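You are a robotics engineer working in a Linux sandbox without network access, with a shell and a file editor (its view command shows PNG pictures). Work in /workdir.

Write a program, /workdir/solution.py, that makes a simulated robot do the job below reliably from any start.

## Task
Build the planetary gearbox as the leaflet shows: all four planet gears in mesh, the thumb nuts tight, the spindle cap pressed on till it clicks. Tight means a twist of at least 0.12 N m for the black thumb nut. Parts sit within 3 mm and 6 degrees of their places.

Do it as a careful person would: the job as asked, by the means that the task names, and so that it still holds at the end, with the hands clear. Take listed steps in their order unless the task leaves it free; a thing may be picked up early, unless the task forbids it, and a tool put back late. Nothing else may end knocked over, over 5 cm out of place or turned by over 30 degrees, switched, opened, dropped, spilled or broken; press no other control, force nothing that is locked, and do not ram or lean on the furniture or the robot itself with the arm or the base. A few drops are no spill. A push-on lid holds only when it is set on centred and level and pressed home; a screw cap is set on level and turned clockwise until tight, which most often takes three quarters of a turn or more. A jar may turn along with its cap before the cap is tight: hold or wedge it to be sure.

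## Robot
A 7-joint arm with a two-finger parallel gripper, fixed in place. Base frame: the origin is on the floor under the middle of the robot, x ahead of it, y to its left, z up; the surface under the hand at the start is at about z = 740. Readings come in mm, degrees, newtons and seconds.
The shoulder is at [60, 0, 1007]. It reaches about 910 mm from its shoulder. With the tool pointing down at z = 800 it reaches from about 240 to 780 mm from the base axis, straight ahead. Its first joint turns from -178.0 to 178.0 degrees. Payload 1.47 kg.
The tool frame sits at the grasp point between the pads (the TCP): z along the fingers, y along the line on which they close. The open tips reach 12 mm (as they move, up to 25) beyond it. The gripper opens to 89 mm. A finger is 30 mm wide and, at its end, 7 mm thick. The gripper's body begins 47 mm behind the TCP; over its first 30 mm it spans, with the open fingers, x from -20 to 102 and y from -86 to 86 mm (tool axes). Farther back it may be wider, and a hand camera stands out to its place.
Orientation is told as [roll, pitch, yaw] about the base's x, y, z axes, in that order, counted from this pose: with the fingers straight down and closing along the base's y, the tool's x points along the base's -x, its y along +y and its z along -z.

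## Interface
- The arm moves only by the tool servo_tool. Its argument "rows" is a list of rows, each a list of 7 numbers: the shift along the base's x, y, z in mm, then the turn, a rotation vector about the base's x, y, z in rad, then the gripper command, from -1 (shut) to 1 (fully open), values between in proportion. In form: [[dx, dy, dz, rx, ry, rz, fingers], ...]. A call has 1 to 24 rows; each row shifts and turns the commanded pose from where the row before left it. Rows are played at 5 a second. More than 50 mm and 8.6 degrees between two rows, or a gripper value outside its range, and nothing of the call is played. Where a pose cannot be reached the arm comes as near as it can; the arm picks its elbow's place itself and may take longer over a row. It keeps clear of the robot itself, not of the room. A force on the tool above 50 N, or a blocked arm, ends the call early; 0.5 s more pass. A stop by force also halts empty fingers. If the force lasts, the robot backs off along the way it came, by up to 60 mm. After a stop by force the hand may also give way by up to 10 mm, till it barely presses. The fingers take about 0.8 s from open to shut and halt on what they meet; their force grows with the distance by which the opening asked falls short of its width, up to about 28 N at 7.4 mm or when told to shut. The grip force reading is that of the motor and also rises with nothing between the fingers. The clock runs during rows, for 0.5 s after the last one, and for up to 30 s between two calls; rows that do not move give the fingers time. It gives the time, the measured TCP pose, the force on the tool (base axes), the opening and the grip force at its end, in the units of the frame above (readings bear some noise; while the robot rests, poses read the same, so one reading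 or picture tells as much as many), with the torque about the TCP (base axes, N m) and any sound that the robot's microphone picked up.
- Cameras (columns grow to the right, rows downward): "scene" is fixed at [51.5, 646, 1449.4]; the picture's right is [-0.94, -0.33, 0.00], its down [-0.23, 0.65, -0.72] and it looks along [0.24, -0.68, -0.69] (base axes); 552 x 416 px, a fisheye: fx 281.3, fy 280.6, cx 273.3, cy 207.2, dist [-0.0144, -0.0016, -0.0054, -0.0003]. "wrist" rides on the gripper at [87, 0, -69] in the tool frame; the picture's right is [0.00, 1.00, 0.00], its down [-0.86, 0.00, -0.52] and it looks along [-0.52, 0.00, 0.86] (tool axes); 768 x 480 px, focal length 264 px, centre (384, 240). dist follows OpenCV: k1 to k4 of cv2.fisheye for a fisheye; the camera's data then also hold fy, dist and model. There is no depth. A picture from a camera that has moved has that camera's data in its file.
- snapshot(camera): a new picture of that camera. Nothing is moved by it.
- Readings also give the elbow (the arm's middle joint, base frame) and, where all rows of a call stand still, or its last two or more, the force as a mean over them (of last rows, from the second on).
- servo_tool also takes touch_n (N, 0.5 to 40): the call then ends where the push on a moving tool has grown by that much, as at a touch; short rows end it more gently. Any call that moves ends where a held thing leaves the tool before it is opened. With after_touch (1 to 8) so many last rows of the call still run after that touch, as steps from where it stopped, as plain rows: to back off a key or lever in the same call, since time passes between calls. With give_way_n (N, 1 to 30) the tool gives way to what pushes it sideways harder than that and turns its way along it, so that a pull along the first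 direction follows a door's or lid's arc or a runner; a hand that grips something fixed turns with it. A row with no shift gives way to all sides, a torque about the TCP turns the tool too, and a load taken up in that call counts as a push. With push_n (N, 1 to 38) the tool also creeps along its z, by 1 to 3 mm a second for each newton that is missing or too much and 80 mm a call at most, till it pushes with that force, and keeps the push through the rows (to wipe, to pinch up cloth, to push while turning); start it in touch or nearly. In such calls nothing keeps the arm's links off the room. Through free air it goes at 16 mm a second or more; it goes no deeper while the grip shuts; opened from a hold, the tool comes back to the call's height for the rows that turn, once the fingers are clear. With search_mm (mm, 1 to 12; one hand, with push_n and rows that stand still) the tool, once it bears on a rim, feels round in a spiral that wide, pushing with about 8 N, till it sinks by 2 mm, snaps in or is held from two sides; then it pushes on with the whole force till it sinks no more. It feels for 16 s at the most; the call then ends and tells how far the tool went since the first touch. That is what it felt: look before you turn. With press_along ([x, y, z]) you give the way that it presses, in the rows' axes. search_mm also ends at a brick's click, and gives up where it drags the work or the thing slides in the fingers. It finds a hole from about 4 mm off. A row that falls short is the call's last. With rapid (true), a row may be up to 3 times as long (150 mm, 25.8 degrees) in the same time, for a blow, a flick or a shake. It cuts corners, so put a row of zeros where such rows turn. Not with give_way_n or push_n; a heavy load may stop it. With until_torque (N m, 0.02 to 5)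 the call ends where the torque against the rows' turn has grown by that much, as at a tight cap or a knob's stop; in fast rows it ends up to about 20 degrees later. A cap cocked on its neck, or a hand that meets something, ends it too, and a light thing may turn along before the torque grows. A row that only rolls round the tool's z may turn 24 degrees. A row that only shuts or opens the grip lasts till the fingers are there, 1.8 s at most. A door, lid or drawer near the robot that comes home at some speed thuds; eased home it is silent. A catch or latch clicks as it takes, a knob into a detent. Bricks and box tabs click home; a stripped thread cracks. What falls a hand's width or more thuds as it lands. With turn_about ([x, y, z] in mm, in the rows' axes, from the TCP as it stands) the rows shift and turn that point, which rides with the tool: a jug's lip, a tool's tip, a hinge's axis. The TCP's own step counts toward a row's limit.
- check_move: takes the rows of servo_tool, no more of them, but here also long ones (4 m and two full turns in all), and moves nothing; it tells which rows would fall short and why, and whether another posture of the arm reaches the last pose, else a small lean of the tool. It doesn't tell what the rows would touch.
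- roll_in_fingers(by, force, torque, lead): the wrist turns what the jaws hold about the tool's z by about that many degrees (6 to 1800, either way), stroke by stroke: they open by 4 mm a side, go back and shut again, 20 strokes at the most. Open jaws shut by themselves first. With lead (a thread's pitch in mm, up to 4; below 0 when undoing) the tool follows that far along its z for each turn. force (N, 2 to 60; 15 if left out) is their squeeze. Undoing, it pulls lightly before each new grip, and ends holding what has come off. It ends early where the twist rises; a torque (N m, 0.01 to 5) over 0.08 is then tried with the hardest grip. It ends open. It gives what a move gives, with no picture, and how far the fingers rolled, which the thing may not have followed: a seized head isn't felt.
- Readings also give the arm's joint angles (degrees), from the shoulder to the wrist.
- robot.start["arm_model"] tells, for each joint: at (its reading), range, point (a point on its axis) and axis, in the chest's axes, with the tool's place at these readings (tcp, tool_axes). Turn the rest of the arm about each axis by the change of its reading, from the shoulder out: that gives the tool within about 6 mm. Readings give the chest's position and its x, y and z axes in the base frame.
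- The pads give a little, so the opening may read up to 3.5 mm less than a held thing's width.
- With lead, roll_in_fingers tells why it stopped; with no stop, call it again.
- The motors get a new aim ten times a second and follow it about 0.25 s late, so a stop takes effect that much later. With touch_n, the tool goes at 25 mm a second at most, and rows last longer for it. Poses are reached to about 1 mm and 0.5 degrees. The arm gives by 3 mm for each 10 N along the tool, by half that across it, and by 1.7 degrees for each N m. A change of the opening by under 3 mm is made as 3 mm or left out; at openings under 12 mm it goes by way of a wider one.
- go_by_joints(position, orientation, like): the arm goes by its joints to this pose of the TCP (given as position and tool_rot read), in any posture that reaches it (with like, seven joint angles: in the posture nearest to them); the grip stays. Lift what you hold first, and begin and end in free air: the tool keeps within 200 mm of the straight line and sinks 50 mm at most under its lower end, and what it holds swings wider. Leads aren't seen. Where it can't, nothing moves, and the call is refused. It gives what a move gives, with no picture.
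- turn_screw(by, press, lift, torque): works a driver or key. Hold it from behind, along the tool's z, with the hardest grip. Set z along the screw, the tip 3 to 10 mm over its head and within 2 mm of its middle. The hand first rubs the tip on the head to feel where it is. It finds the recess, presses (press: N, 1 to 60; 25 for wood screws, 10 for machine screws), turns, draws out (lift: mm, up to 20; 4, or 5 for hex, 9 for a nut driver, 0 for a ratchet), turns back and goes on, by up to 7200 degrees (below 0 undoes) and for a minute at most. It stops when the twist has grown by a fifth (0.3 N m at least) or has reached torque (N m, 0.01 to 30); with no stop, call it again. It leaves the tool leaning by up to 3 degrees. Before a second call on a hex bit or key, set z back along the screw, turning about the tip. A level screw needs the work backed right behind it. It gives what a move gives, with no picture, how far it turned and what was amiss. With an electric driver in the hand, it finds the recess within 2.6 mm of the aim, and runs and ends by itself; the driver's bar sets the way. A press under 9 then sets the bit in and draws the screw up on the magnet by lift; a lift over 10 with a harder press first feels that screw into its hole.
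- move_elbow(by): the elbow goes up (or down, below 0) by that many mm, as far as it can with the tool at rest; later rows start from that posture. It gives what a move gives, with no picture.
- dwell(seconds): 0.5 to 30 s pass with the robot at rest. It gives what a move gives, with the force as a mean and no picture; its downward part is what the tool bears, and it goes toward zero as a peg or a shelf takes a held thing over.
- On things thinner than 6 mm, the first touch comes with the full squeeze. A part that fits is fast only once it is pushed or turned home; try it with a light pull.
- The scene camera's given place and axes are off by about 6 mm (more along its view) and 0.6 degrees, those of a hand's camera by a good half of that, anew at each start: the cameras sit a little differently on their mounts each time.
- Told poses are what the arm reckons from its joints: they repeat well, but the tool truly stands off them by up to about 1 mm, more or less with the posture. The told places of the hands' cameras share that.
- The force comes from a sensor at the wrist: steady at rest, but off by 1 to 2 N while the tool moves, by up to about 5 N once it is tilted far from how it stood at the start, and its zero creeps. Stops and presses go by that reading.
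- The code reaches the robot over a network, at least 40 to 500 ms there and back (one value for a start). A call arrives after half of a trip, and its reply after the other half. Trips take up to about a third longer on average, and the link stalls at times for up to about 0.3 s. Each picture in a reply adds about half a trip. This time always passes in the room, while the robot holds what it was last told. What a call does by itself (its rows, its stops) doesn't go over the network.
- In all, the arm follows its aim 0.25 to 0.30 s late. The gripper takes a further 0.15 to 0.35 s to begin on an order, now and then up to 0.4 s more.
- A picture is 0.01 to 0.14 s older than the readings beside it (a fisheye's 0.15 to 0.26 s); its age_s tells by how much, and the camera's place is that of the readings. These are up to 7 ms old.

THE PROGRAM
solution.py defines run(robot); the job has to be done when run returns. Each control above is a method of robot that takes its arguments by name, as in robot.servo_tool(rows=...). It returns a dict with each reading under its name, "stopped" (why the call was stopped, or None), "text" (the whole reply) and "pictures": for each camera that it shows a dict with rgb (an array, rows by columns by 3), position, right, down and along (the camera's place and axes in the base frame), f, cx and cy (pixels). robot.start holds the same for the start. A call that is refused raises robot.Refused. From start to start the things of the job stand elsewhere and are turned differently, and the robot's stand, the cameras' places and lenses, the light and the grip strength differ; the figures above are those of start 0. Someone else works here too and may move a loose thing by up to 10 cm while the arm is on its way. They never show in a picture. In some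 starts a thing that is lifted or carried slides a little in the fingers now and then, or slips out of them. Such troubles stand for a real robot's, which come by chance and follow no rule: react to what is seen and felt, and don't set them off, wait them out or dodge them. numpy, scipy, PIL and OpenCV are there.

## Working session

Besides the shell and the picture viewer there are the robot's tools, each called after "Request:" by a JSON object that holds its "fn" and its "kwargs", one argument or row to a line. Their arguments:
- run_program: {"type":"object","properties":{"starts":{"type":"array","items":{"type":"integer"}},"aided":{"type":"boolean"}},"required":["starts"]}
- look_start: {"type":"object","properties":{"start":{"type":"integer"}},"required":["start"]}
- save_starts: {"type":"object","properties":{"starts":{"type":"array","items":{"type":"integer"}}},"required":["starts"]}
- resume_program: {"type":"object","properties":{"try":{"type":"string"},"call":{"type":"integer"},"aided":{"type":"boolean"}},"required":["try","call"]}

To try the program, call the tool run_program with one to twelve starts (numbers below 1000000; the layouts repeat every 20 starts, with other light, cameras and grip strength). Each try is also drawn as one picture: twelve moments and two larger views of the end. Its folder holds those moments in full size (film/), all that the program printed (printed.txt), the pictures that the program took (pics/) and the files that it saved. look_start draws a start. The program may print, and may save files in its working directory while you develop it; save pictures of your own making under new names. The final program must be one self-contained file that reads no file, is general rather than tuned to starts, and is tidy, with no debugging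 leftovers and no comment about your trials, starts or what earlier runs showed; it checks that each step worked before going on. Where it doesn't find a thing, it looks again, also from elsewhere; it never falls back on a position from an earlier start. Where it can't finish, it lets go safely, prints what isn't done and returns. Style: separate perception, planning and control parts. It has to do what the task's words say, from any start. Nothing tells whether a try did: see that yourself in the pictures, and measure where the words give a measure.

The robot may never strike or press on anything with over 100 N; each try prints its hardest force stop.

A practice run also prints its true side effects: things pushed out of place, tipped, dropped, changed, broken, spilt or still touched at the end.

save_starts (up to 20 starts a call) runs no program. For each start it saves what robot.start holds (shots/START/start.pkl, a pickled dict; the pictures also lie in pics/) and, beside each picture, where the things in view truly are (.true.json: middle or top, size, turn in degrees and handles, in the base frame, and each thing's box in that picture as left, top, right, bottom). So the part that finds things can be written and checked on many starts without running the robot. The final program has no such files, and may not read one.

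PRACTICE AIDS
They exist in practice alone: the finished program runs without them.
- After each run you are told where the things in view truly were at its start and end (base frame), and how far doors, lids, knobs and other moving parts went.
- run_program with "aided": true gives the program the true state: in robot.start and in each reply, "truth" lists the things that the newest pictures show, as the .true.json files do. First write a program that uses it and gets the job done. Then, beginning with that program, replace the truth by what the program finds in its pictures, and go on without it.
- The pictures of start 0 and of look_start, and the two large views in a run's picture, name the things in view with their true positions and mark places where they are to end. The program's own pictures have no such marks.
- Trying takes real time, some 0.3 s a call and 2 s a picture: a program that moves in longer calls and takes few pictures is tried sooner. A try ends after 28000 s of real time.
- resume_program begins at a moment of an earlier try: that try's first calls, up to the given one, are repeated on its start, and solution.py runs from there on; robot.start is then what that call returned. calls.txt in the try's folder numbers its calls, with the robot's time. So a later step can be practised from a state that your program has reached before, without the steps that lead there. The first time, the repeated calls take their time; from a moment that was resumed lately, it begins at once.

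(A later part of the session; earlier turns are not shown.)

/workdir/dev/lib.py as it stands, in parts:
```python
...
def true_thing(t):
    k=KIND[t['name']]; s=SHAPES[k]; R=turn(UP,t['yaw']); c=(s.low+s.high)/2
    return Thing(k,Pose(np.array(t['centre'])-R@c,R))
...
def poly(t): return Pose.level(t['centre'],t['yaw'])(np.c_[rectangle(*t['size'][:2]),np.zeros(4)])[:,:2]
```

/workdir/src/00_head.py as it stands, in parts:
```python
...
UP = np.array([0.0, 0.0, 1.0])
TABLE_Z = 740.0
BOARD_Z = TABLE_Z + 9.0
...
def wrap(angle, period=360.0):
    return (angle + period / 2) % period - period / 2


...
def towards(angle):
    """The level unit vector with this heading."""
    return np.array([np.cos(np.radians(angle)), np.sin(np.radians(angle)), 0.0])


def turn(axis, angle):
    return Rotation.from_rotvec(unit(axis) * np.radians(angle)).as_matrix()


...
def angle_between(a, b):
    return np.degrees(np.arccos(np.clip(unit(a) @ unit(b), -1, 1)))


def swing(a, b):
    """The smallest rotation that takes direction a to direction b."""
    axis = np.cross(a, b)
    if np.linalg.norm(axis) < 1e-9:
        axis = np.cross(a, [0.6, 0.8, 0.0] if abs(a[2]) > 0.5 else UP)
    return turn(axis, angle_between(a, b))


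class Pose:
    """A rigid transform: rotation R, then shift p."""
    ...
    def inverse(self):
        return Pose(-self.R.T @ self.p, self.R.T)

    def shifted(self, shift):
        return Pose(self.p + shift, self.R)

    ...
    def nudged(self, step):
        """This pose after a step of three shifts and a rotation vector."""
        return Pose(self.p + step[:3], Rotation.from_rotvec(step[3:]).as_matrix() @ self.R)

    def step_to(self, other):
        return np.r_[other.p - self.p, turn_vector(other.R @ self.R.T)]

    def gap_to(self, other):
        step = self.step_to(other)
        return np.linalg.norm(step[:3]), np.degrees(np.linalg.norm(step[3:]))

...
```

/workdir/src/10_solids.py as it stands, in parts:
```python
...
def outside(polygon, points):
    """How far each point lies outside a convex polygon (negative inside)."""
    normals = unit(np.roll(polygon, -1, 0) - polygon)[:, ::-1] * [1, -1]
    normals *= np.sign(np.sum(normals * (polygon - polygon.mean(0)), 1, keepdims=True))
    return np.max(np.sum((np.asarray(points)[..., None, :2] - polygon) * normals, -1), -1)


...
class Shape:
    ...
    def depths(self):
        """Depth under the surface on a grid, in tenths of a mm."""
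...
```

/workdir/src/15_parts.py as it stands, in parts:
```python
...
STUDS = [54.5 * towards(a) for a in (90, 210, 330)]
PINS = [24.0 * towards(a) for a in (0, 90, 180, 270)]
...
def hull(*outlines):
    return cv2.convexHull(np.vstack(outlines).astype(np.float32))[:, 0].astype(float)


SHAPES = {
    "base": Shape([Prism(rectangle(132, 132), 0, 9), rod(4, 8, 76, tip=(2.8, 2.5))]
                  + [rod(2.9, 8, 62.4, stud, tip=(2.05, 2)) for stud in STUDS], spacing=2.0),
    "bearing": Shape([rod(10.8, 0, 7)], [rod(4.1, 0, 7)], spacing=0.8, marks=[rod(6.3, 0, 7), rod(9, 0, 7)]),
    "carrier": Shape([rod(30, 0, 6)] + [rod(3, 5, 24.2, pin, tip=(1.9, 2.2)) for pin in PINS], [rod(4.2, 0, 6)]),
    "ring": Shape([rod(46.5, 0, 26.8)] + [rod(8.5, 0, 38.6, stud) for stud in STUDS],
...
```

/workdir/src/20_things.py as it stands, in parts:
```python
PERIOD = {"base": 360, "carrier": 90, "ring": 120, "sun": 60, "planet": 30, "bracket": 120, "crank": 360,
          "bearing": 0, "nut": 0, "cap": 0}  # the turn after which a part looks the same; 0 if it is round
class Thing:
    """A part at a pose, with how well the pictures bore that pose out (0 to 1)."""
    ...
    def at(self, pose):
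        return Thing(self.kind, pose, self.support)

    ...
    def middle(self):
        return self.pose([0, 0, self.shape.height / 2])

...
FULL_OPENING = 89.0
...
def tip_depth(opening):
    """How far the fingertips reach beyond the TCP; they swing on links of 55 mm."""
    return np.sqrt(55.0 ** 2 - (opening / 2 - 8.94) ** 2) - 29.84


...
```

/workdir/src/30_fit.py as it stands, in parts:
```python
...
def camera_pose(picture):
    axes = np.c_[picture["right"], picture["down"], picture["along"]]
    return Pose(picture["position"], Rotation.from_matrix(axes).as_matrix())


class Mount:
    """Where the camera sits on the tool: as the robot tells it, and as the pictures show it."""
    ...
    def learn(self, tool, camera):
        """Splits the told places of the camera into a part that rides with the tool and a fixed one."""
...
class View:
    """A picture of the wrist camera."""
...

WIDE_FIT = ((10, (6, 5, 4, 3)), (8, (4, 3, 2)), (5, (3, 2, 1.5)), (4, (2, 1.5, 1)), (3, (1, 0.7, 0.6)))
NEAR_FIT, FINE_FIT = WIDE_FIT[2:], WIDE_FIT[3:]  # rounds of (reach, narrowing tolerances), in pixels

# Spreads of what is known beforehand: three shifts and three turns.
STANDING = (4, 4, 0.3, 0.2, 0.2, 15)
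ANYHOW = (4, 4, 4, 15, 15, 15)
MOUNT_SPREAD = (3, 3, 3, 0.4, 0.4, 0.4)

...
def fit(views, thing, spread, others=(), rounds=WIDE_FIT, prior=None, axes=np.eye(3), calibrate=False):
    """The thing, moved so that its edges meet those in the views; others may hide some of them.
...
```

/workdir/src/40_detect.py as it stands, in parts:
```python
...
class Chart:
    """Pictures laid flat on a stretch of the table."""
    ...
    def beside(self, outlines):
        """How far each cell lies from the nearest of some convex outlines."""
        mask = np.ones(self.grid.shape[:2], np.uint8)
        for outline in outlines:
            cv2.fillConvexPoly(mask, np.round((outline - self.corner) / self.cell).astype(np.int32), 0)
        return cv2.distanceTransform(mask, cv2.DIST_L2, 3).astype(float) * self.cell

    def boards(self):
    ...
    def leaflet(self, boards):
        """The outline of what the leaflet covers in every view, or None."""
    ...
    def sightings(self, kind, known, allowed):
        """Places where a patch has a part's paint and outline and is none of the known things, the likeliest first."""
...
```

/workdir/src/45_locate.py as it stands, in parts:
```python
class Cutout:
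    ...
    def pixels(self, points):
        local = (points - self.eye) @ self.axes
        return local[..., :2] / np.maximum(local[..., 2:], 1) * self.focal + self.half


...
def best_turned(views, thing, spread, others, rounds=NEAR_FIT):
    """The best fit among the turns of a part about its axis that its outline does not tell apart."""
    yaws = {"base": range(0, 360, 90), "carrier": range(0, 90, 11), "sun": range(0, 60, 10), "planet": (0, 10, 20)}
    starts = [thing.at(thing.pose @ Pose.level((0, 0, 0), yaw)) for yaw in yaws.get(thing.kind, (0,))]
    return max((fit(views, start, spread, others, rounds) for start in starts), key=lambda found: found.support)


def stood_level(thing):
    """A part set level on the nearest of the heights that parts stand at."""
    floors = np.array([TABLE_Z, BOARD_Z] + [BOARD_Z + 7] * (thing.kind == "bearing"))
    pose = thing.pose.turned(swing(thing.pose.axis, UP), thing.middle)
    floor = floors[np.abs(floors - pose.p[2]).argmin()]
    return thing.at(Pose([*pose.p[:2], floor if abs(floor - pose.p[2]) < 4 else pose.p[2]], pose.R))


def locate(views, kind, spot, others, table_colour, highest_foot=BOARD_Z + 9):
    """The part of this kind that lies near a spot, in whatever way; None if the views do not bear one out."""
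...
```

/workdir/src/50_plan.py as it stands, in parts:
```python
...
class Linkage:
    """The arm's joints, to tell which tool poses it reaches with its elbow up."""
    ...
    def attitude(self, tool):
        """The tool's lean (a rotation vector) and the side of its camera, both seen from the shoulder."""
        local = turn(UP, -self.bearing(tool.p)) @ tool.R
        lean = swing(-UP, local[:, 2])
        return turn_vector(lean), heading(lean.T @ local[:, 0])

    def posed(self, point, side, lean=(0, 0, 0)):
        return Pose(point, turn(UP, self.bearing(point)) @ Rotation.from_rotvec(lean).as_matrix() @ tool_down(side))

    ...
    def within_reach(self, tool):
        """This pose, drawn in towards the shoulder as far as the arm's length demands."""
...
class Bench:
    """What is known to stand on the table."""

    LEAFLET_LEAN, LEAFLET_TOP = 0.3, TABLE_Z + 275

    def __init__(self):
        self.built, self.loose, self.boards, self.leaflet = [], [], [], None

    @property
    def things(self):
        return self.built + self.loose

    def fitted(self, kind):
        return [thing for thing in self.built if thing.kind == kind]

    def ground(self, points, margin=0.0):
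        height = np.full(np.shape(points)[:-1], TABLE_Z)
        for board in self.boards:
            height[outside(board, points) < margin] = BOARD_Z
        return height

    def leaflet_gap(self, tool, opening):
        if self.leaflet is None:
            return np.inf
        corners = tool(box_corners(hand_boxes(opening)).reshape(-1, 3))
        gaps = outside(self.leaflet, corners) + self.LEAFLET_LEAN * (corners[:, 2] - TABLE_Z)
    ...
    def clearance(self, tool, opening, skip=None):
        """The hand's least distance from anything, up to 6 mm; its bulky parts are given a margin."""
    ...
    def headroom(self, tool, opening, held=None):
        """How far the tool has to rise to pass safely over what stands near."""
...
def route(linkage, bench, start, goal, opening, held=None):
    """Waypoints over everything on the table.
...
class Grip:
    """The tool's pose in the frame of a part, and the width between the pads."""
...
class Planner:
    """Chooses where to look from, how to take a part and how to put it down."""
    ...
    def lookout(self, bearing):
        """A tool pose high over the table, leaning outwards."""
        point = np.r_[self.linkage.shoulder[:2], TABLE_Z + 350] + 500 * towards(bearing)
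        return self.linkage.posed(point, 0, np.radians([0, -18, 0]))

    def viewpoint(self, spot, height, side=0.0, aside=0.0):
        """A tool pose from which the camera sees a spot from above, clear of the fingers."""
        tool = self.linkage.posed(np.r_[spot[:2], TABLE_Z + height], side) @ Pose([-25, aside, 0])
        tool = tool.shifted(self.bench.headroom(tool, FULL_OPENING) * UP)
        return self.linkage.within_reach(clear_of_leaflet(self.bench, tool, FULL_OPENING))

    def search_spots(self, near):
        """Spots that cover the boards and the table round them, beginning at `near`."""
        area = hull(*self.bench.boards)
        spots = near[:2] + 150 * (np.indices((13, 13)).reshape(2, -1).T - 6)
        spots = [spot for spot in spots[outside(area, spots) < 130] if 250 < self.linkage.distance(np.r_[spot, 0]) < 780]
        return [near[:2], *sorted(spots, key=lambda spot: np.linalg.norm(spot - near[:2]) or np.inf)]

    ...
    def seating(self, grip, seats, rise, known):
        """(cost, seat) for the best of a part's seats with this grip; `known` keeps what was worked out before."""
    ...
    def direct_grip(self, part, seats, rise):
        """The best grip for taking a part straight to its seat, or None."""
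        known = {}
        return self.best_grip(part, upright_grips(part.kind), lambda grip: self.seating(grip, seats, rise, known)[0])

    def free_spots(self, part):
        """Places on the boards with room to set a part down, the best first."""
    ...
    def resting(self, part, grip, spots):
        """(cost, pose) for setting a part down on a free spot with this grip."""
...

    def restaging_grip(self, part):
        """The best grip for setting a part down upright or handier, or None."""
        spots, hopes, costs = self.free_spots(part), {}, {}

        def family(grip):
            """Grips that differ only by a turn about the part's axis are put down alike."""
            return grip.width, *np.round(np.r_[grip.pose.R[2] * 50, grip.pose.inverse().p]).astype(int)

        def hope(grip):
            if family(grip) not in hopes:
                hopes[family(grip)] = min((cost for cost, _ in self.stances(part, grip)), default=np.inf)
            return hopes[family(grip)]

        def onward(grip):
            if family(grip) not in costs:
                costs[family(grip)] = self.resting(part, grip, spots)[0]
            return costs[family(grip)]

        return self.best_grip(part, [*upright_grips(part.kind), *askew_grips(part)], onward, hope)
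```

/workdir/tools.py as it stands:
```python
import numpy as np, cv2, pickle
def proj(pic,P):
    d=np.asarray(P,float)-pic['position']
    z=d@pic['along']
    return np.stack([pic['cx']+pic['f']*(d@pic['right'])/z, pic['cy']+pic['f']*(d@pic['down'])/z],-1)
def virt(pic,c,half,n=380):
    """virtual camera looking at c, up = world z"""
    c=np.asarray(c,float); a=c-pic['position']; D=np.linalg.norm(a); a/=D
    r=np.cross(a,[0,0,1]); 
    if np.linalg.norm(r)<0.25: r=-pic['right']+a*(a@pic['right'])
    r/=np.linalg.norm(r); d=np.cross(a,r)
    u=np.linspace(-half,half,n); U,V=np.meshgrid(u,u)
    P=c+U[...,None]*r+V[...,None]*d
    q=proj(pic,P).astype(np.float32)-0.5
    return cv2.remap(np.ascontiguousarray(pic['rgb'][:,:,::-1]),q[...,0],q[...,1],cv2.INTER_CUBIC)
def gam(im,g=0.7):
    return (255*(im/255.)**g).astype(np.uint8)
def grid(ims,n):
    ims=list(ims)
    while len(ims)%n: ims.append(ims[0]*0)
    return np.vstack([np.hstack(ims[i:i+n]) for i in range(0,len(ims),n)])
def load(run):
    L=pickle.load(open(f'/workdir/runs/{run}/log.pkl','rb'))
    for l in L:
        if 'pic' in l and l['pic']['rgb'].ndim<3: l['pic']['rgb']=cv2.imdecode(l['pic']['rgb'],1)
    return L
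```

```bash
cd /workdir; cat > src/60_arm.py <<'EOF'


# =============================================================================
# Control
# =============================================================================

class Setback(Exception):
    """A step did not work, but may if it is tried again."""


class Defeat(Exception):
    """The job cannot go on."""


class Arm:
    """Moves the tool and the fingers, and takes pictures."""

    TOOL_AT_ZERO = np.diag([-1.0, 1.0, -1.0])
    STILL = np.zeros(6)

    def __init__(self, robot, linkage, bench):
        self.robot, self.linkage, self.bench = robot, linkage, bench
        self.reading, self.mount = robot.start, Mount()
        self.fingers, self.clicked = 1.0, False
        self.held, self.held_width = None, 0.0  # the part between the fingers, at its pose in the tool's frame

    @property
    def pose(self):
        axes = Rotation.from_euler("xyz", self.reading["tool_rot"], degrees=True).as_matrix()
        return Pose(self.reading["position"], axes @ self.TOOL_AT_ZERO)

    @property
    def opening(self):
        return self.reading["grip_width"]

    @property
    def stop(self):
        return self.reading.get("stopped") or ""

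    def call(self, control, **arguments):
        """Runs a control of the robot; tells whether it ran to its end."""
        try:
            self.reading = getattr(self.robot, control)(**arguments)
        except self.robot.Refused as refusal:
            raise Setback(f"the robot refused a move ({refusal})") from None
        self.clicked |= any(sound in str(self.reading.get("heard")) for sound in ("snap", "click"))
        if self.held and self.opening < self.held_width - 5:
            raise Setback(f"the {self.held.kind} slipped out of the fingers")
        return not self.stop

    def play(self, steps, **options):
        rows = [[*map(float, step), self.fingers] for step in steps]
        return all(self.call("servo_tool", rows=rows[first:first + 24], **options) for first in range(0, len(rows), 24))

    def follow(self, way, stride=45.0, rest=1, **options):
        """Goes through the waypoints in straight lines; tells whether nothing stopped it."""
        steps = []
        for start, goal in zip([self.pose, *way], way):
            shift, angle = start.gap_to(goal)
            count = int(max(shift / stride, angle / 8.4)) + 1
            if shift > 0.05 or angle > 0.02:
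                steps += [start.step_to(goal) / count] * count
        return self.play(steps + [self.STILL] * rest, **options)

    def is_at(self, goal):
        shift, angle = self.pose.gap_to(goal)
        return shift < 5 and angle < 2.5

    def travel(self, goal, opening=None):
        """Goes to a pose by a route over the things on the table, setting the fingers on the way."""
        if opening is not None:
            self.fingers = self.command(opening)
        self.follow(route(self.linkage, self.bench, self.pose, goal, self.opening, self.held), rest=2)
        if not self.is_at(goal):
            self.play([self.STILL] * 3)
            self.regain_posture()
            self.follow(route(self.linkage, self.bench, self.pose, goal, self.opening, self.held), rest=2)
        if not self.is_at(goal):
            raise Setback("the arm did not get where it was sent")

    def swing_to(self, goal):
        """Goes to a pose high over the table by the joints, into the posture with the elbow up."""
        orientation = Rotation.from_matrix(goal.R @ self.TOOL_AT_ZERO).as_euler("xyz", degrees=True)
        posture = self.linkage.posture(goal)
        self.call("go_by_joints", position=goal.p.tolist(), orientation=orientation.tolist(),
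                  **({} if posture is None else {"like": posture.tolist()}))

    def regain_posture(self):
        """Goes up and into the usual posture, with the tool pointing down."""
        high = np.r_[self.linkage.shoulder[:2], TABLE_Z + 340] + 430 * towards(self.linkage.bearing(self.pose.p))
        self.rise(80)
        self.follow([self.linkage.within_reach(Pose(high, self.pose.R))])
        self.swing_to(self.linkage.posed(high, 0))

    def feel(self, goal, force, stride=5.0):
        """Goes slowly towards a pose; tells whether it got there without a touch of that force."""
        return self.follow([goal], stride, touch_n=force)

    def rise(self, height):
        return self.follow([self.linkage.within_reach(self.pose.shifted(height * UP))], 20)

    def lift_clear(self):
        """Rises straight up until the hand, and what it holds, is above everything near."""
        self.rise(max(self.bench.headroom(self.pose, self.opening, self.held), 5))

    def roll(self, angle, step, advance=0.0, **options):
        """Rolls about the tool's axis (clockwise from behind) in rows of at most `step`, advancing along it."""
        count = int(np.ceil(abs(angle) / step))
        axis = self.pose.axis
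        return self.play([np.r_[advance * axis, np.radians(angle) * axis] / count] * count, **options)

    @staticmethod
    def command(opening):
        return float(np.clip(2 * opening / FULL_OPENING - 1, -1, 1))

    def open_to(self, opening):
        self.held, self.fingers = None, self.command(opening)
        self.play([self.STILL] * 2)

    def close_on(self, width):
        """Shuts the fingers; tells whether they met something of about that width."""
        self.open_to(0)
        self.held_width = self.opening
        return -3.5 < self.opening - width < 3

    def look(self):
        picture = self.robot.snapshot(camera="wrist")["pictures"]["wrist"]
        self.mount.learn(self.pose, camera_pose(picture))
        return View(picture, self.mount, self.opening)
EOF
cat > src/70_scout.py <<'EOF'


# =============================================================================
# The job: looking round
# =============================================================================

class Scout:
    """Takes the camera to where it is needed and keeps what is known of the bench up to date."""

    SURE, LIKELY = 0.56, 0.46  # supports of a fit

    def __init__(self, arm, planner, bench):
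        self.arm, self.planner, self.bench = arm, planner, bench
        self.overviews, self.overview, self.table_colour = [], None, None

    def survey(self):
        """Finds the boards and the leaflet from high up."""
        for bearings in ((55, 0, -55), (-25, 28, 80)):
            for bearing in bearings:
                self.arm.swing_to(self.planner.lookout(bearing))
                self.overviews.append(self.arm.look())
            self.draw_overview()
            if len(self.bench.boards) >= 2:
                return
        if not self.bench.boards:
            raise Defeat("the boards with the parts were not found")

    def draw_overview(self):
        chart = Chart(self.overviews, (-200, -900), (1150, 1000), 4.0)
        self.table_colour, self.bench.boards = chart.table_colour, chart.boards()
        if self.bench.boards:
            self.bench.leaflet = chart.leaflet(self.bench.boards)
            corners = np.vstack(self.bench.boards)
            self.overview = Chart(self.overviews, corners.min(0) - 130, corners.max(0) + 130, 2.0, self.table_colour)
            self.bench.boards = self.overview.boards() or self.bench.boards

    def look_from(self, tool):
        self.arm.travel(tool, None if self.arm.held else FULL_OPENING)
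        return self.arm.look()

    def close_up(self, spot, side=0.0, height=110.0):
        """Two views of a spot, far enough apart to tell depths."""
        poses = [self.planner.viewpoint(spot, height, side, aside) for aside in (55, -55)]
        return [self.look_from(pose) for pose in sorted(poses, key=lambda pose: self.arm.pose.gap_to(pose)[0])]

    def neighbours(self, spot, skip=None):
        return [thing for thing in self.bench.things
                if thing is not skip and np.linalg.norm(thing.middle[:2] - spot[:2]) < thing.shape.radius + 90]

    def inspect(self, kind, spot):
        """The part of this kind at a spot, or None; where the views leave doubt, it looks from another side too."""
        others, best = self.neighbours(spot), None
        on_base = any(thing.kind == "base" and np.linalg.norm(thing.middle[:2] - spot[:2]) < 95 for thing in others)
        highest_foot = TABLE_Z + 75 if on_base and len(self.bench.built) > 1 else BOARD_Z + 9
        for side in (0, 70):
            found = locate(self.close_up(spot, side), kind, spot, others, self.table_colour, highest_foot)
            if found is None or any(np.linalg.norm(found.middle - thing.middle) < 9 for thing in others):
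                break
            best = found if best is None or found.support > best.support else best
            if not 0.36 < found.support < self.SURE:
                break
            spot = found.middle
        return best if best and best.support > self.LIKELY else None

    def charts(self, near):
        """Charts to seek a part in: the overview, unless it has moved since, then new ones from ever farther off."""
        if near is None:
            yield self.overview
            near = self.bench.loose[-1].middle if self.bench.loose else np.mean(self.bench.boards, (0, 1))
        for spot in self.planner.search_spots(near):
            view = self.look_from(self.planner.viewpoint(spot, 190))
            yield Chart([view], spot - 170, spot + 170, 1.5, self.table_colour)

    def find(self, kind, near=None):
        """A part of this kind that is not yet known; `near` is where it was lost."""
        checked = []
        for chart in self.charts(near):
            distance = np.linalg.norm(chart.grid - self.planner.linkage.shoulder[:2], axis=2)
            allowed = (distance > 200) & (distance < 830) & (outside(hull(*self.bench.boards), chart.grid) < 200)
            if self.bench.leaflet is not None:
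                allowed &= chart.beside([self.bench.leaflet]) > 10
            if near is None and self.bench.built:
                allowed &= chart.beside([self.bench.base.pose(self.bench.base.shape.corners[:4])[:, :2]]) > 2
            for spot in chart.sightings(kind, self.bench.things, allowed)[:2]:
                if all(np.linalg.norm(spot - other) > 12 for other in checked):
                    checked.append(spot)
                    found = self.inspect(kind, spot)
                    if found:
                        return found
        raise Defeat(f"a {kind} is nowhere to be seen")

    def find_base(self):
        """Finds the base, and from several views of it how the camera really sits on the hand."""
        base = self.find("base")
        self.bench.built = [base]
        turned = [self.planner.linkage.posed(base.pose([0, 0, 120]), side) @ Pose([-20, 0, 0]) for side in (-100, 0, 100)]
        views = self.close_up(base.middle) + [self.look_from(pose) for pose in turned]
        base = base.at(Pose.level([*base.pose.p[:2], TABLE_Z], base.pose.yaw))
        for rounds in (LOOSE_FIT, WIDE_FIT, NEAR_FIT):
            level = Pose.level([*base.pose.p[:2], TABLE_Z], base.pose.yaw)
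            base = fit(views, base, STANDING, rounds=rounds, prior=level, calibrate=True)
        self.bench.built = [flattened(best_turned(views, base, STANDING, ()), TABLE_Z)]
        self.draw_overview()

    def take_stock(self, kinds):
        """Finds the loose parts, the plainest to see first."""
        for kind in sorted(kinds, key=["bracket", "crank", "cap", "nut", "carrier", "ring", "sun", "planet", "bearing"].index):
            self.bench.loose.append(self.find(kind))

    def refit(self, view, thing, spread, others, axes=np.eye(3)):
        """A thing fitted close to where it should be, or farther off if that fits clearly better."""
        near = fit([view], thing, spread, others, NEAR_FIT, axes=axes)
        if near.support > 0.62:
            return near
        wide = fit([view], thing, np.multiply(spread, np.where(np.array(spread) < 1, 1, 2.5)), others, axes=axes)
        return wide if wide.support > near.support + 0.03 else near

    def check_held(self, view):
        """Measures how the part sits between the fingers."""
        held, tool = self.arm.held, view.tool
        found = self.refit(view, held.at(tool @ held.pose), IN_HAND, self.neighbours(tool.p), tool.R)
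        if found.support < self.LIKELY:
            slid = [held.at(tool @ held.pose.turned(turn([0, 1, 0], lean), np.array([0, 0, 20])).shifted([0, 0, sag]))
                    for lean in (-20, 0, 20) for sag in (0, 5)]
            found = max([found] + [self.refit(view, start, IN_HAND, self.neighbours(tool.p), tool.R) for start in slid],
                        key=lambda thing: thing.support)
        if found.support > 0.38:
            self.arm.held = found.at(tool.inverse() @ found.pose)

    def check_built(self, view):
        """Measures where the base stands and how the gears are turned; tells whether the base was in the view."""
        held = [self.arm.held.at(view.tool @ self.arm.held.pose)] if self.arm.held else []
        base = self.refit(view, self.bench.base, SETTLED, self.bench.built[1:] + held)
        if base.support < self.LIKELY:
            return False
        self.bench.move_base(flattened(base, TABLE_Z))
        for index, thing in enumerate(self.bench.built):
            if thing.kind in ("carrier", "sun") and not self.bench.fitted("crank"):
                found = self.refit(view, thing, TURNING, [t for t in self.bench.built if t is not thing] + held)
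                if found.support > 0.42:
                    self.bench.built[index] = flattened(found, thing.pose.p[2])
        return True

    def find_base_again(self):
        built, self.bench.built = self.bench.built, self.bench.built[1:]
        try:
            base = self.find("base", built[0].middle)
        finally:
            self.bench.built = built
        self.bench.move_base(flattened(base, TABLE_Z))
EOF
cat > src/80_job.py <<'EOF'


# =============================================================================
# The job: building
# =============================================================================

STEPS = ["bearing", "carrier", "ring", "sun"] + ["planet"] * 4 + ["bracket"] + ["nut"] * 3 + ["crank", "cap"]

# Height of each seat over the table, and how far above its seat a part first meets what it goes onto.
SEAT_HEIGHT = {"bearing": 10, "carrier": 17, "ring": 10, "sun": 23, "planet": 23, "bracket": 48.8, "nut": 56.4,
               "crank": 58, "cap": 66}
ENTRY = {"bearing": 66, "carrier": 59, "ring": 52.4, "sun": 53, "planet": 18.2, "bracket": 16.2, "nut": 6,
         "crank": 7, "cap": 10}
TOOTH_HEIGHT = 14.0


def seats(bench, kind):
    """The poses in which the next part of this kind is in its place."""
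    base = bench.base.pose
    spot, yaw, count = base([0, 0, SEAT_HEIGHT[kind]]), 0.0, len(bench.fitted(kind))

    def turned(part):
        return wrap(bench.fitted(part)[0].pose.yaw - base.yaw, PERIOD[part])

    if kind == "sun":
        yaw = wrap(4 * turned("carrier"), 30)
    elif kind == "planet":
        by_ring, by_sun = 15 - 2 * turned("carrier"), 15 + 2 * turned("carrier") - turned("sun")
        spot, yaw = bench.fitted("carrier")[0].pose(PINS[count] + 6 * UP), by_ring + wrap(by_sun - by_ring, 30) / 2
    elif kind == "nut":
        spot = base(STUDS[count] + SEAT_HEIGHT[kind] * UP)
    elif kind == "crank":
        yaw = turned("sun")
    return [Pose.level(spot, base.yaw + yaw + extra) for extra in range(0, 360, PERIOD[kind] or 15)]


class Builder:
    """Puts the parts on the base one after another."""

    ATTEMPTS = 8
    SEATED = 2.0  # a part that stops less than this above its seat is home
    STROKE = 145.0  # the wrist turns a nut from this angle to its negative
    TIGHT = 0.2  # N m

    def __init__(self, robot):
        self.bench, self.linkage = Bench(), Linkage(robot.start)
        self.arm = Arm(robot, self.linkage, self.bench)
        self.planner = Planner(self.linkage, self.bench)
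        self.scout = Scout(self.arm, self.planner, self.bench)
        self.steps = list(STEPS)
        self.missing = []  # (kind, where it was lost)

    def build(self):
        self.persist(self.scout.survey)
        self.persist(self.scout.find_base)
        self.persist(self.take_stock)
        while self.steps:
            self.planner.failed = []
            self.persist(lambda: self.install(self.steps[0]))
            self.steps.pop(0)

    def persist(self, step):
        """Runs a step until it works."""
        for _ in range(self.ATTEMPTS):
            try:
                self.tidy_up()
                return step()
            except Setback as setback:
                reason = str(setback)
                print(f"Trying again: {reason}.")
        raise Defeat(reason)

    def take_stock(self):
        known = [thing.kind for thing in self.bench.loose]
        self.scout.take_stock([kind for index, kind in enumerate(STEPS) if STEPS[:index].count(kind) >= known.count(kind)])

    def tidy_up(self):
        """Empties the hand and finds again the parts that were lost."""
        held = self.arm.held
        if held and self.arm.opening < self.arm.held_width - 5:
            self.missing.append((held.kind, (self.arm.pose @ held.pose).p))
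            self.arm.held = None
            self.arm.lift_clear()
        elif held:
            self.arm.lift_clear()
            self.set_down()
        while self.missing:
            self.bench.loose.append(self.scout.find(*self.missing[0]))
            self.missing.pop(0)

    def install(self, kind):
        """Takes a part to its place, first setting it upright or handier where no grip serves both ends."""
        for _ in range(4):
            part, grip, direct = self.choose(kind)
            self.take(part, grip)
            seat = self.seat_for_held() if direct else None
            if seat is not None:
                return self.fasten_nut(seat) if kind == "nut" else self.put_on(seat)
            self.set_down()
            self.tidy_up()
        raise Setback(f"the {kind} could not be brought into a grip that fits it")

    def choose(self, kind):
        """(part, grip, whether that grip also seats it) for the easiest part of a kind."""
        parts = sorted((thing for thing in self.bench.loose if thing.kind == kind), key=lambda thing: thing.pose.tilt)
        for part in parts:
            grip = self.planner.direct_grip(part, seats(self.bench, kind), ENTRY[kind] + 20)
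            if grip:
                return part, grip, True
        for part in parts:
            grip = self.planner.restaging_grip(part)
            if grip:
                return part, grip, False
        self.forget(parts[0])
        raise Setback(f"the hand cannot get at the {kind}")

    def forget(self, part):
        self.bench.loose.remove(part)
        self.missing.append((part.kind, part.middle))

    def take(self, part, grip):
        """Picks a part up, after a look from just above it."""
        arm, tool = self.arm, part.pose @ grip.pose
        arm.travel(self.linkage.within_reach(tool.shifted(-60 * tool.axis)), grip.opening)
        spread = STANDING if part.pose.tilt < 1 else LYING
        seen = self.scout.refit(arm.look(), part, spread, self.scout.neighbours(part.middle, part))
        if seen.support < 0.4:
            self.planner.failed.append(tool)
            self.forget(part)
            raise Setback(f"the {part.kind} is no longer where it was")
        tool = seen.pose @ grip.pose
        arm.follow([tool.shifted(-25 * tool.axis)], 20)
        arm.feel(tool, 5)
        if arm.pose.gap_to(tool)[0] > 3.5 or not arm.close_on(grip.width):
            self.planner.failed.append(tool)
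            arm.open_to(grip.opening)
            arm.follow([self.linkage.within_reach(arm.pose.shifted(-50 * tool.axis))], 20)
            for thing in sorted(self.bench.loose, key=lambda thing: np.linalg.norm(thing.middle - part.middle))[:1]:
                self.forget(thing)
            raise Setback(f"the fingers did not get round the {part.kind}")
        self.bench.loose.remove(part)
        arm.held = seen.at(arm.pose.inverse() @ seen.pose)
        arm.held.pose.p[1] -= (arm.held.pose @ grip.pose).p[1]
        arm.lift_clear()
        self.scout.check_held(arm.look())

    def grip_on_held(self):
        return Grip(self.arm.held.pose.inverse(), self.arm.held_width, 0)

    def set_down(self):
        """Puts the held part on a free spot of a board."""
        arm, grip = self.arm, self.grip_on_held()
        part = arm.held.at(arm.pose @ arm.held.pose)
        pose = self.planner.resting(part, grip, self.planner.free_spots(part))[1]
        if pose is None:
            pose = self.planner.as_held(part, grip)
        tool = pose @ grip.pose
        arm.travel(tool.shifted(20 * UP))
        arm.feel(tool.shifted(-UP), 4, 3)
        arm.open_to(grip.opening)
        self.missing.append((part.kind, part.at(pose).middle))
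        arm.follow([self.linkage.within_reach(arm.pose.shifted(-30 * tool.axis + 5 * UP))], 15)

    def seat_for_held(self):
        """The seat that suits the part as it really sits in the fingers, or None."""
        kind = self.arm.held.kind
        if angle_between(self.arm.held.pose.axis, -UP) > 20:
            return None
        return self.planner.seating(self.grip_on_held(), seats(self.bench, kind), ENTRY[kind] + 20, {})[1]

    def tool_for(self, pose):
        return pose @ self.arm.held.pose.inverse()

    def aim(self, seat):
        """Holds the part over its seat, measures both anew and gives the seat as it now is."""
        arm = self.arm
        for _ in range(3):
            tool = self.tool_for(seat)
            arm.travel(self.linkage.within_reach(tool.shifted(self.bench.headroom(tool, arm.opening, arm.held) * UP)))
            view, before = arm.look(), arm.held.pose
            self.scout.check_held(view)
            if not self.scout.check_built(view):
                self.scout.find_base_again()
            elif before.gap_to(arm.held.pose)[1] < 4 and before.gap_to(arm.held.pose)[0] < 3:
                return min(seats(self.bench, arm.held.kind), key=lambda pose: pose.gap_to(seat)[1])
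            if self.seat_for_held() is None:
                break
            seat = min(seats(self.bench, arm.held.kind), key=lambda pose: pose.gap_to(seat)[1])
        raise Setback(f"the {arm.held.kind} could not be lined up with its place")

    def height_over(self, seat):
        return (self.arm.pose @ self.arm.held.pose).p[2] - seat.p[2]

    def lower(self, pose, start, force, stride=3.0):
        """Lowers the held part from `start` over a pose until it touches; tells how far over the pose it stopped."""
        tool = self.tool_for(pose)
        self.arm.follow([tool.shifted(start * UP)], 10, rest=2)
        self.arm.feel(tool.shifted(-4 * UP), force, stride)
        return self.height_over(pose)

    def work_in(self, seat, left):
        """Frees a part that has stopped short of its seat by setting it down again a little turned or aside."""
        kind = self.arm.held.kind
        turns = [np.r_[0, 0, 0, 0, 0, np.radians(angle)] for angle in (5, -5, 10, -10)]
        shifts = [np.r_[radius * towards(angle), 0, 0, 0] for radius in (0.8, 1.5) for angle in (0, 180, 60, 240, 120, 300)]
        while left > self.SEATED:
            if kind == "planet" and abs(left - TOOTH_HEIGHT) < 2.2:
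                nudges = turns
            elif left > ENTRY[kind] - 2:
                nudges = shifts if kind == "crank" else shifts[6:]
            else:
                nudges = []
            stuck = left
            for nudge in [np.zeros(6), *nudges]:
                left = self.lower(seat.nudged(nudge), left + 1.5, 8 if nudge.any() else 13, 2.0)
                if left < max(stuck - 2, self.SEATED):
                    break
            else:
                break
        return left

    def insert(self, seat):
        """Lowers the held part onto its seat, and gives that seat."""
        kind = self.arm.held.kind
        for attempt in range(3):
            seat = self.aim(seat)
            left = self.lower(seat, ENTRY[kind] + 4, 6)
            if attempt or left < ENTRY[kind] - 2 or kind == "crank":
                left = self.work_in(seat, left)
            if left > self.SEATED and attempt == 2:
                self.arm.play([self.arm.STILL] * 3, push_n=10, search_mm=3, press_along=[0, 0, -1])
                self.arm.feel(self.arm.pose.shifted(-(self.height_over(seat) + 3) * UP), 8, 3)
                left = self.height_over(seat)
            if left < self.SEATED:
                return seat
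            self.arm.lift_clear()
        raise Setback(f"the {kind} did not go down onto its seat")

    def put_on(self, seat):
        kind = self.arm.held.kind
        seat = self.press_cap(seat) if kind == "cap" else self.insert(seat)
        if kind == "crank":
            seat = self.set_crank(seat)
        self.let_go(kind, seat)

    def set_crank(self, seat):
        """Turns the seated crank to where the leaflet shows it."""
        shown = Pose.level(seat.p, self.bench.base.pose.yaw)
        angle = wrap(shown.yaw - (self.arm.pose @ self.arm.held.pose).yaw)
        if abs(angle) > 1.5:
            self.arm.follow([self.arm.pose.turned(turn(UP, angle * share), seat.p) for share in np.linspace(0.2, 1, 5)],
                            touch_n=8)
        return shown

    def press_cap(self, seat):
        """Presses the cap onto the spindle until it clicks."""
        arm = self.arm
        arm.clicked = False
        for force in (15, 22, 30):
            seat = self.aim(seat)
            if self.lower(seat, ENTRY["cap"] + 4, 6) < ENTRY["cap"] - 1.5 and not arm.clicked:
                arm.feel(self.tool_for(seat).shifted(-(3 + 0.3 * force) * UP), force, 2.0)
            if arm.clicked:
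                return seat
            arm.lift_clear()
        raise Setback("the cap did not click")

    def let_go(self, kind, seat):
        """Leaves a part on its seat and checks that it stays there."""
        arm, part = self.arm, Thing(kind, seat)
        arm.open_to(arm.opening + 7)
        self.bench.built.append(part)
        arm.rise(max(self.bench.headroom(arm.pose, arm.opening), TABLE_Z + 125 - arm.pose.p[2]))
        view = arm.look()
        self.scout.check_built(view)
        part = self.bench.built.pop()
        seen = self.scout.refit(view, part, SEATED, self.bench.built)
        if seen.support < 0.4 or not in_place(seen, part):
            seen = self.scout.inspect(kind, part.middle)
        if seen and not in_place(seen, part):
            self.bench.loose.append(seen)
            raise Setback(f"the {kind} does not sit in its place")
        self.bench.built.append(part)

    def fasten_nut(self, seat):
        """Sets the held nut on its stud, runs it down stroke by stroke and tightens it."""
        arm = self.arm
        seat = self.aim(min(seats(self.bench, "nut"),
                            key=lambda pose: abs(self.linkage.attitude(self.tool_for(pose))[1] - self.STROKE + 8)))
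        left = self.lower(seat, ENTRY["nut"] + 4, 5, 2.0)
        if abs(left - ENTRY["nut"]) > 3.5:
            raise Setback("the nut did not land on its stud")
        start, width = arm.pose.shifted(-1.2 * UP), arm.held_width
        arm.follow([start] + [start.turned(turn(UP, -angle), seat.p).shifted(-angle / 360 * UP)
                              for angle in np.arange(8, 2 * self.STROKE - 15, 8)], until_torque=0.1)
        arm.open_to(width + 9)
        try:
            self.run_down(seat, width)
        except Setback:
            arm.open_to(width + 9)
            arm.rise(40)
            self.missing.append(("nut", seat.p))
            raise
        self.let_go("nut", seat)

    def run_down(self, seat, width):
        arm, sweep = self.arm, 2 * self.STROKE
        grip_height = 8.5 + tip_depth(width)
        for stroke in range(1, 13):
            left = max(5.5 - stroke * sweep / 360, 0)
            arm.roll(self.linkage.attitude(arm.pose)[1] - self.STROKE, 23.5)
            arm.follow([self.linkage.posed(seat.p + (left + grip_height) * UP, self.STROKE)])
            if not arm.close_on(width):
                raise Setback("the nut came off its stud")
            if not arm.roll(sweep, 23.5 if left > 1.5 else 12, sweep / 360, until_torque=0.06) and left < 2 and self.tighten():
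                return
            arm.open_to(width + 9)
        raise Setback("the nut did not get tight")

    def tighten(self):
        """Turns the gripped nut on slowly, pressing down so that the base stays put; tells whether it got tight."""
        arm = self.arm
        room = min(40, self.linkage.attitude(arm.pose)[1] + self.STROKE + 12)
        arm.follow([arm.pose.shifted(-3 * UP)], 1.5)
        tight = not arm.roll(room, 1.5, until_torque=self.TIGHT) and "torque" in arm.stop
        arm.follow([arm.pose.shifted(0.5 * UP)])
        return tight

    def withdraw(self):
        """Sets down what the hand still holds and takes the arm away."""
        try:
            if self.arm.held and self.arm.opening > self.arm.held_width - 5:
                self.arm.lift_clear()
                self.set_down()
            self.arm.held = None
            self.arm.regain_posture()
        except Setback as setback:
            print(f"The arm could not withdraw: {setback}.")


def in_place(seen, part):
    return np.linalg.norm(seen.middle - part.middle) < 2.7 and seen.pose.tilt < 6


def run(robot):
    builder = Builder(robot)
    try:
        builder.build()
        print("The gearbox is built.")
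    except Defeat as defeat:
        print(f"Stopped: {defeat}. Not fitted: {', '.join(builder.steps)}.")
    builder.withdraw()
EOF
python - <<'EOF'
s=open('/workdir/src/30_fit.py').read()
s=s.replace('''WIDE_FIT = ((10, (6, 5, 4, 3)), (8, (4, 3, 2)), (5, (3, 2, 1.5)), (4, (2, 1.5, 1)), (3, (1, 0.7, 0.6)))
NEAR_FIT, FINE_FIT = WIDE_FIT[2:], WIDE_FIT[3:]  # rounds of (reach, narrowing tolerances), in pixels
''','''# The rounds of a fit: how far to seek edges and the narrowing tolerances, in pixels.
LOOSE_FIT = ((20, (12, 10, 8)), (14, (8, 6, 5)))
WIDE_FIT = ((10, (6, 5, 4, 3)), (8, (4, 3, 2)), (5, (3, 2, 1.5)), (4, (2, 1.5, 1)), (3, (1, 0.7, 0.6)))
NEAR_FIT = WIDE_FIT[2:]
''')
s=s.replace('''ANYHOW = (4, 4, 4, 15, 15, 15)
''','''LYING = (2, 2, 0.7, 0.9, 0.9, 0.9)
ANYHOW = (4, 4, 4, 15, 15, 15)
SETTLED = (2, 2, 0.3, 0.2, 0.2, 3)
TURNING = (0.5, 0.5, 0.7, 0.2, 0.2, 6)
SEATED = (0.7, 0.7, 2, 1.5, 1.5, 6)
IN_HAND = (1, 0.3, 1.5, 0.7, 4, 3)  # along the tool's axes
''')
open('/workdir/src/30_fit.py','w').write(s)
s=open('/workdir/src/45_locate.py').read()
s=s.replace('''def stood_level(thing):
    """A part set level on the nearest of the heights that parts stand at."""
    floors = np.array([TABLE_Z, BOARD_Z] + [BOARD_Z + 7] * (thing.kind == "bearing"))
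    pose = thing.pose.turned(swing(thing.pose.axis, UP), thing.middle)
    floor = floors[np.abs(floors - pose.p[2]).argmin()]
    return thing.at(Pose([*pose.p[:2], floor if abs(floor - pose.p[2]) < 4 else pose.p[2]], pose.R))
''','''def flattened(thing, height):
    """A part set level at a height, with its middle kept over the same spot."""
    return thing.at(Pose.level([*thing.middle[:2], height], thing.pose.yaw))


def stood_level(thing):
    """A part set level, on the table, a board or the bearing's pedestal if it is about that high."""
    foot = thing.middle[2] - thing.shape.height / 2
    floors = [TABLE_Z, BOARD_Z] + [BOARD_Z + 7] * (thing.kind == "bearing")
    floor = min(floors, key=lambda height: abs(height - foot))
    return flattened(thing, floor if abs(floor - foot) < 4 else foot)
''')
open('/workdir/src/45_locate.py','w').write(s)
s=open('/workdir/src/50_plan.py').read()
s=s.replace('''    def fitted(self, kind):''','''    @property
    def base(self):
        return self.built[0]

    def move_base(self, base):
        """Takes the base, and all that is fitted to it, to a new pose."""
        change = base.pose @ self.base.pose.inverse()
        self.built = [thing.at(change @ thing.pose) for thing in self.built]

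    def fitted(self, kind):''')
s=s.replace('''    def restaging_grip(self, part):''','''    def as_held(self, part, grip):
        """A pose on a free spot in which the tool points straight down, however the part sits in it."""
        spot = self.free_spots(part)[0]
        tool = self.linkage.posed(spot, 0)
        lowest = min(part.at(tool @ grip.pose.inverse()).foot, BOARD_Z - tip_depth(grip.width) - 1.5)
        return tool.shifted((BOARD_Z - lowest) * UP) @ grip.pose.inverse()

    def restaging_grip(self, part):''')
open('/workdir/src/50_plan.py','w').write(s)
EOF
cat > tmp/t8.py <<'EOF'
exec(open('/workdir/dev/lib.py').read())
B=pickle.load(open('tmp/benches.pk','rb'))
for sh in SHAPES.values(): sh.skin
for s in map(int,sys.argv[1:]):
    P,T=B[s]; K=Linkage(pickle.load(open(f'shots/{s}/start.pkl','rb'))); b=Bench(); pl=Planner(K,b)
    b.built=[true_thing(t) for t in T if t['name']=='gearbox base']; b.loose=[Thing(k,Pose(p,R)) for k,p,R in P]; b.boards=[poly(t) for t in T if 'board' in t['name']]
    lf=[poly(t) for t in T if 'leaf' in t['name']]; b.leaflet=lf[0] if lf else None; out=[]
    for kind in STEPS:
        for rep in range(3):
            t0=time.time(); part=min([t for t in b.loose if t.kind==kind],key=lambda t:t.pose.tilt)
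            g=pl.direct_grip(part,seats(b,kind),ENTRY[kind]+20); t1=time.time()-t0
            if g:
                c,seat=pl.seating(g,seats(b,kind),ENTRY[kind]+20,{}); tool=part.pose@g.pose; ln,sd=K.attitude(tool); cl=b.clearance(tool,g.opening,part); b.loose.remove(part)
                cs=b.clearance(seat@g.pose,g.width+7); b.built.append(Thing(kind,seat))
                if part.pose.tilt>3 or t1>1.5 or g.cost>1 or min(cl,cs)<1.2: out.append(f"{kind}(t{part.pose.tilt:.0f} gc{g.cost:.1f} ln{np.degrees(np.linalg.norm(ln)):.0f} sd{sd:.0f} cl{cl:.1f}/{cs:.1f} {t1:.1f}s)")
                break
            t0=time.time(); g=pl.restaging_grip(part)
            if not g: out.append(f'!!{kind} t{part.pose.tilt:.0f} NO GRIP'); b.loose.remove(part); b.built.append(Thing(kind,seats(b,kind)[0])); break
            c,pose=pl.resting(part,g,pl.free_spots(part)); tool=part.pose@g.pose; ln,sd=K.attitude(tool); l2,s2=K.attitude(pose@g.pose)
            out.append(f"RESTAGE {kind}(t{part.pose.tilt:.0f} ln{np.degrees(np.linalg.norm(ln)):.0f} sd{sd:.0f} cl{b.clearance(tool,g.opening,part):.1f} -> tip{pose.tilt:.0f} drop{part.at(pose).foot-BOARD_Z:.1f} ln{np.degrees(l2).round()} sd{s2:.0f} q{K.posture(pose@g.pose).round()} {t1:.1f}+{time.time()-t0:.1f}s)")
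            b.loose.remove(part); b.loose.append(flattened(part.at(pose),BOARD_Z) if c<25 else part.at(pose))
    print(s,' '.join(out),flush=True)
EOF
(timeout 550 python tmp/t8.py 0 1 2 6 7 8 > tmp/o1.txt 2>&1 &  timeout 550 python tmp/t8.py 10 13 15 16 17 19 > tmp/o2.txt 2>&1; wait); cat tmp/o1.txt tmp/o2.txt
```

```text
0 carrier(t0 gc0.0 ln0 sd36 cl2.8/6.0 3.1s) planet(t0 gc0.0 ln0 sd-1 cl6.0/1.5 1.7s) planet(t23 gc0.0 ln23 sd-4 cl6.0/1.5 1.3s) planet(t26 gc0.0 ln26 sd2 cl6.0/1.5 1.6s) crank(t0 gc3.0 ln0 sd-70 cl6.0/4.0 0.7s)
1 carrier(t0 gc0.0 ln0 sd-17 cl3.2/6.0 2.1s) ring(t9 gc0.6 ln9 sd40 cl6.0/6.0 0.1s) planet(t0 gc0.2 ln0 sd-8 cl6.0/1.5 1.7s) RESTAGE planet(t28 ln17 sd-38 cl6.0 -> tip20 drop0.0 ln[  6. -24.   0.] sd13 q[ 17.  29.   0. 120.  36.   7. -45.] 5.7+6.8s) nut(t46 gc0.8 ln46 sd-44 cl3.7/6.0 1.7s) crank(t0 gc3.3 ln0 sd45 cl6.0/5.1 0.6s)
2 carrier(t0 gc0.0 ln0 sd28 cl3.2/6.0 2.9s) ring(t9 gc0.6 ln9 sd-65 cl6.0/6.0 0.1s) planet(t0 gc0.0 ln0 sd11 cl6.0/1.5 1.6s) planet(t0 gc0.0 ln0 sd7 cl6.0/1.5 1.7s) planet(t28 gc0.0 ln28 sd8 cl6.0/1.5 1.7s)
6 carrier(t0 gc0.0 ln0 sd-28 cl3.4/6.0 2.2s) planet(t0 gc0.0 ln0 sd-11 cl6.0/1.5 1.8s) planet(t0 gc0.0 ln0 sd-6 cl6.0/1.5 1.7s)
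7 carrier(t15 gc2.4 ln10 sd74 cl5.4/6.0 2.1s) ring(t6 gc0.6 ln6 sd-48 cl6.0/6.0 0.0s) planet(t0 gc0.2 ln0 sd1 cl6.0/1.5 1.9s) planet(t32 gc0.0 ln32 sd-7 cl6.0/1.5 1.1s) RESTAGE planet(t125 ln20 sd-138 cl3.6 -> tip40 drop0.0 ln[-47. -45.   0.] sd-46 q[  52.   24.    0.  140. -105.   60.  163.] 0.1+1.2s) planet(t0 gc0.2 ln0 sd1 cl6.0/1.5 1.8s) nut(t50 gc0.8 ln50 sd64 cl3.7/6.0 2.0s)
8 carrier(t1 gc0.0 ln1 sd-37 cl3.1/6.0 2.7s) planet(t0 gc0.4 ln0 sd-6 cl6.0/1.5 1.8s) planet(t0 gc0.2 ln0 sd6 cl6.0/1.5 1.8s) planet(t29 gc0.0 ln29 sd-6 cl6.0/1.5 1.3s) RESTAGE nut(t88 ln13 sd-136 cl2.9 -> tip10 drop0.0 ln[-55. -35.   0.] sd-57 q[-22.  32.   0. 125. -90.  63. 154.] 0.1+1.4s)
10 carrier(t17 gc2.0 ln14 sd-54 cl3.9/6.0 1.9s) planet(t0 gc0.0 ln0 sd6 cl6.0/1.5 1.7s) planet(t1 gc0.0 ln1 sd-4 cl6.0/1.5 1.6s) RESTAGE planet(t125 ln20 sd-139 cl3.9 -> tip40 drop0.0 ln[-44. -48.   0.] sd-42 q[  75.   28.    0.  132. -110.   57.  160.] 0.1+1.2s) nut(t15 gc0.5 ln15 sd-40 cl4.5/6.0 1.6s) crank(t0 gc3.3 ln0 sd-24 cl6.0/5.1 0.6s)
13 carrier(t0 gc0.0 ln0 sd44 cl3.6/6.0 2.0s) ring(t7 gc0.6 ln7 sd-62 cl6.0/6.0 0.1s) planet(t0 gc0.0 ln0 sd6 cl6.0/1.5 1.7s) planet(t0 gc0.0 ln0 sd-9 cl6.0/1.5 1.6s) RESTAGE planet(t25 ln5 sd-31 cl6.0 -> tip10 drop0.0 ln[ -2. -10.   0.] sd-14 q[ 63.  22.   0. 126.  -6.  22.  20.] 5.9+2.5s) planet(t0 gc0.0 ln0 sd13 cl6.0/1.5 1.7s) planet(t32 gc0.0 ln32 sd-6 cl6.0/1.5 1.3s) crank(t0 gc3.3 ln0 sd-40 cl6.0/5.1 0.8s)
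15 carrier(t0 gc0.0 ln0 sd12 cl3.6/6.0 1.9s) RESTAGE sun(t103 ln28 sd136 cl4.9 -> tip15 drop0.0 ln[ 39. -46.   0.] sd40 q[  62.   20.    0.  141.  112.   51. -160.] 0.0+2.7s) planet(t0 gc0.0 ln0 sd11 cl6.0/1.5 1.8s) planet(t22 gc0.0 ln22 sd-10 cl6.0/1.5 1.7s) planet(t24 gc0.0 ln24 sd11 cl6.0/1.5 1.6s) planet(t27 gc0.0 ln27 sd4 cl6.0/1.5 1.4s) RESTAGE nut(t56 ln9 sd-42 cl6.0 -> tip5 drop0.0 ln[  8. -60.   0.] sd7 q[  1.  43.   0. 145. -13. -68.  -2.] 0.3+3.2s) crank(t0 gc3.0 ln0 sd74 cl6.0/2.9 1.3s)
16 carrier(t0 gc0.0 ln0 sd-0 cl3.1/6.0 2.8s) ring(t7 gc0.6 ln7 sd42 cl6.0/6.0 0.1s) planet(t0 gc0.4 ln0 sd-6 cl6.0/1.5 1.9s) planet(t1 gc0.2 ln1 sd1 cl6.0/1.5 1.9s) nut(t0 gc0.5 ln0 sd-32 cl6.0/6.0 1.6s) crank(t0 gc3.3 ln0 sd-35 cl6.0/5.1 0.6s)
17 carrier(t11 gc2.4 ln5 sd82 cl6.0/6.0 1.9s) planet(t0 gc0.2 ln0 sd-3 cl6.0/1.5 1.9s) planet(t29 gc0.2 ln29 sd3 cl6.0/1.5 1.9s) planet(t29 gc0.0 ln29 sd8 cl6.0/1.5 1.4s) crank(t0 gc3.0 ln0 sd-51 cl6.0/4.0 0.4s)
19 carrier(t0 gc0.0 ln0 sd35 cl3.7/6.0 1.8s) planet(t0 gc0.2 ln0 sd3 cl6.0/1.5 1.8s) RESTAGE planet(t90 ln30 sd-29 cl4.9 -> tip40 drop0.0 ln[-5. 19.  0.] sd14 q[ 63.  41.   0.  89.  -4.  70. -10.] 0.1+1.2s) planet(t0 gc0.2 ln0 sd-1 cl6.0/1.5 1.6s) RESTAGE nut(t47 ln8 sd-42 cl6.0 -> tip5 drop0.0 ln[ 19. -46.   0.] sd23 q[   7.   26.    0.  124.  130.   26. -150.] 0.6+3.3s) crank(t0 gc3.0 ln0 sd-83 cl6.0/4.0 0.9s)
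```

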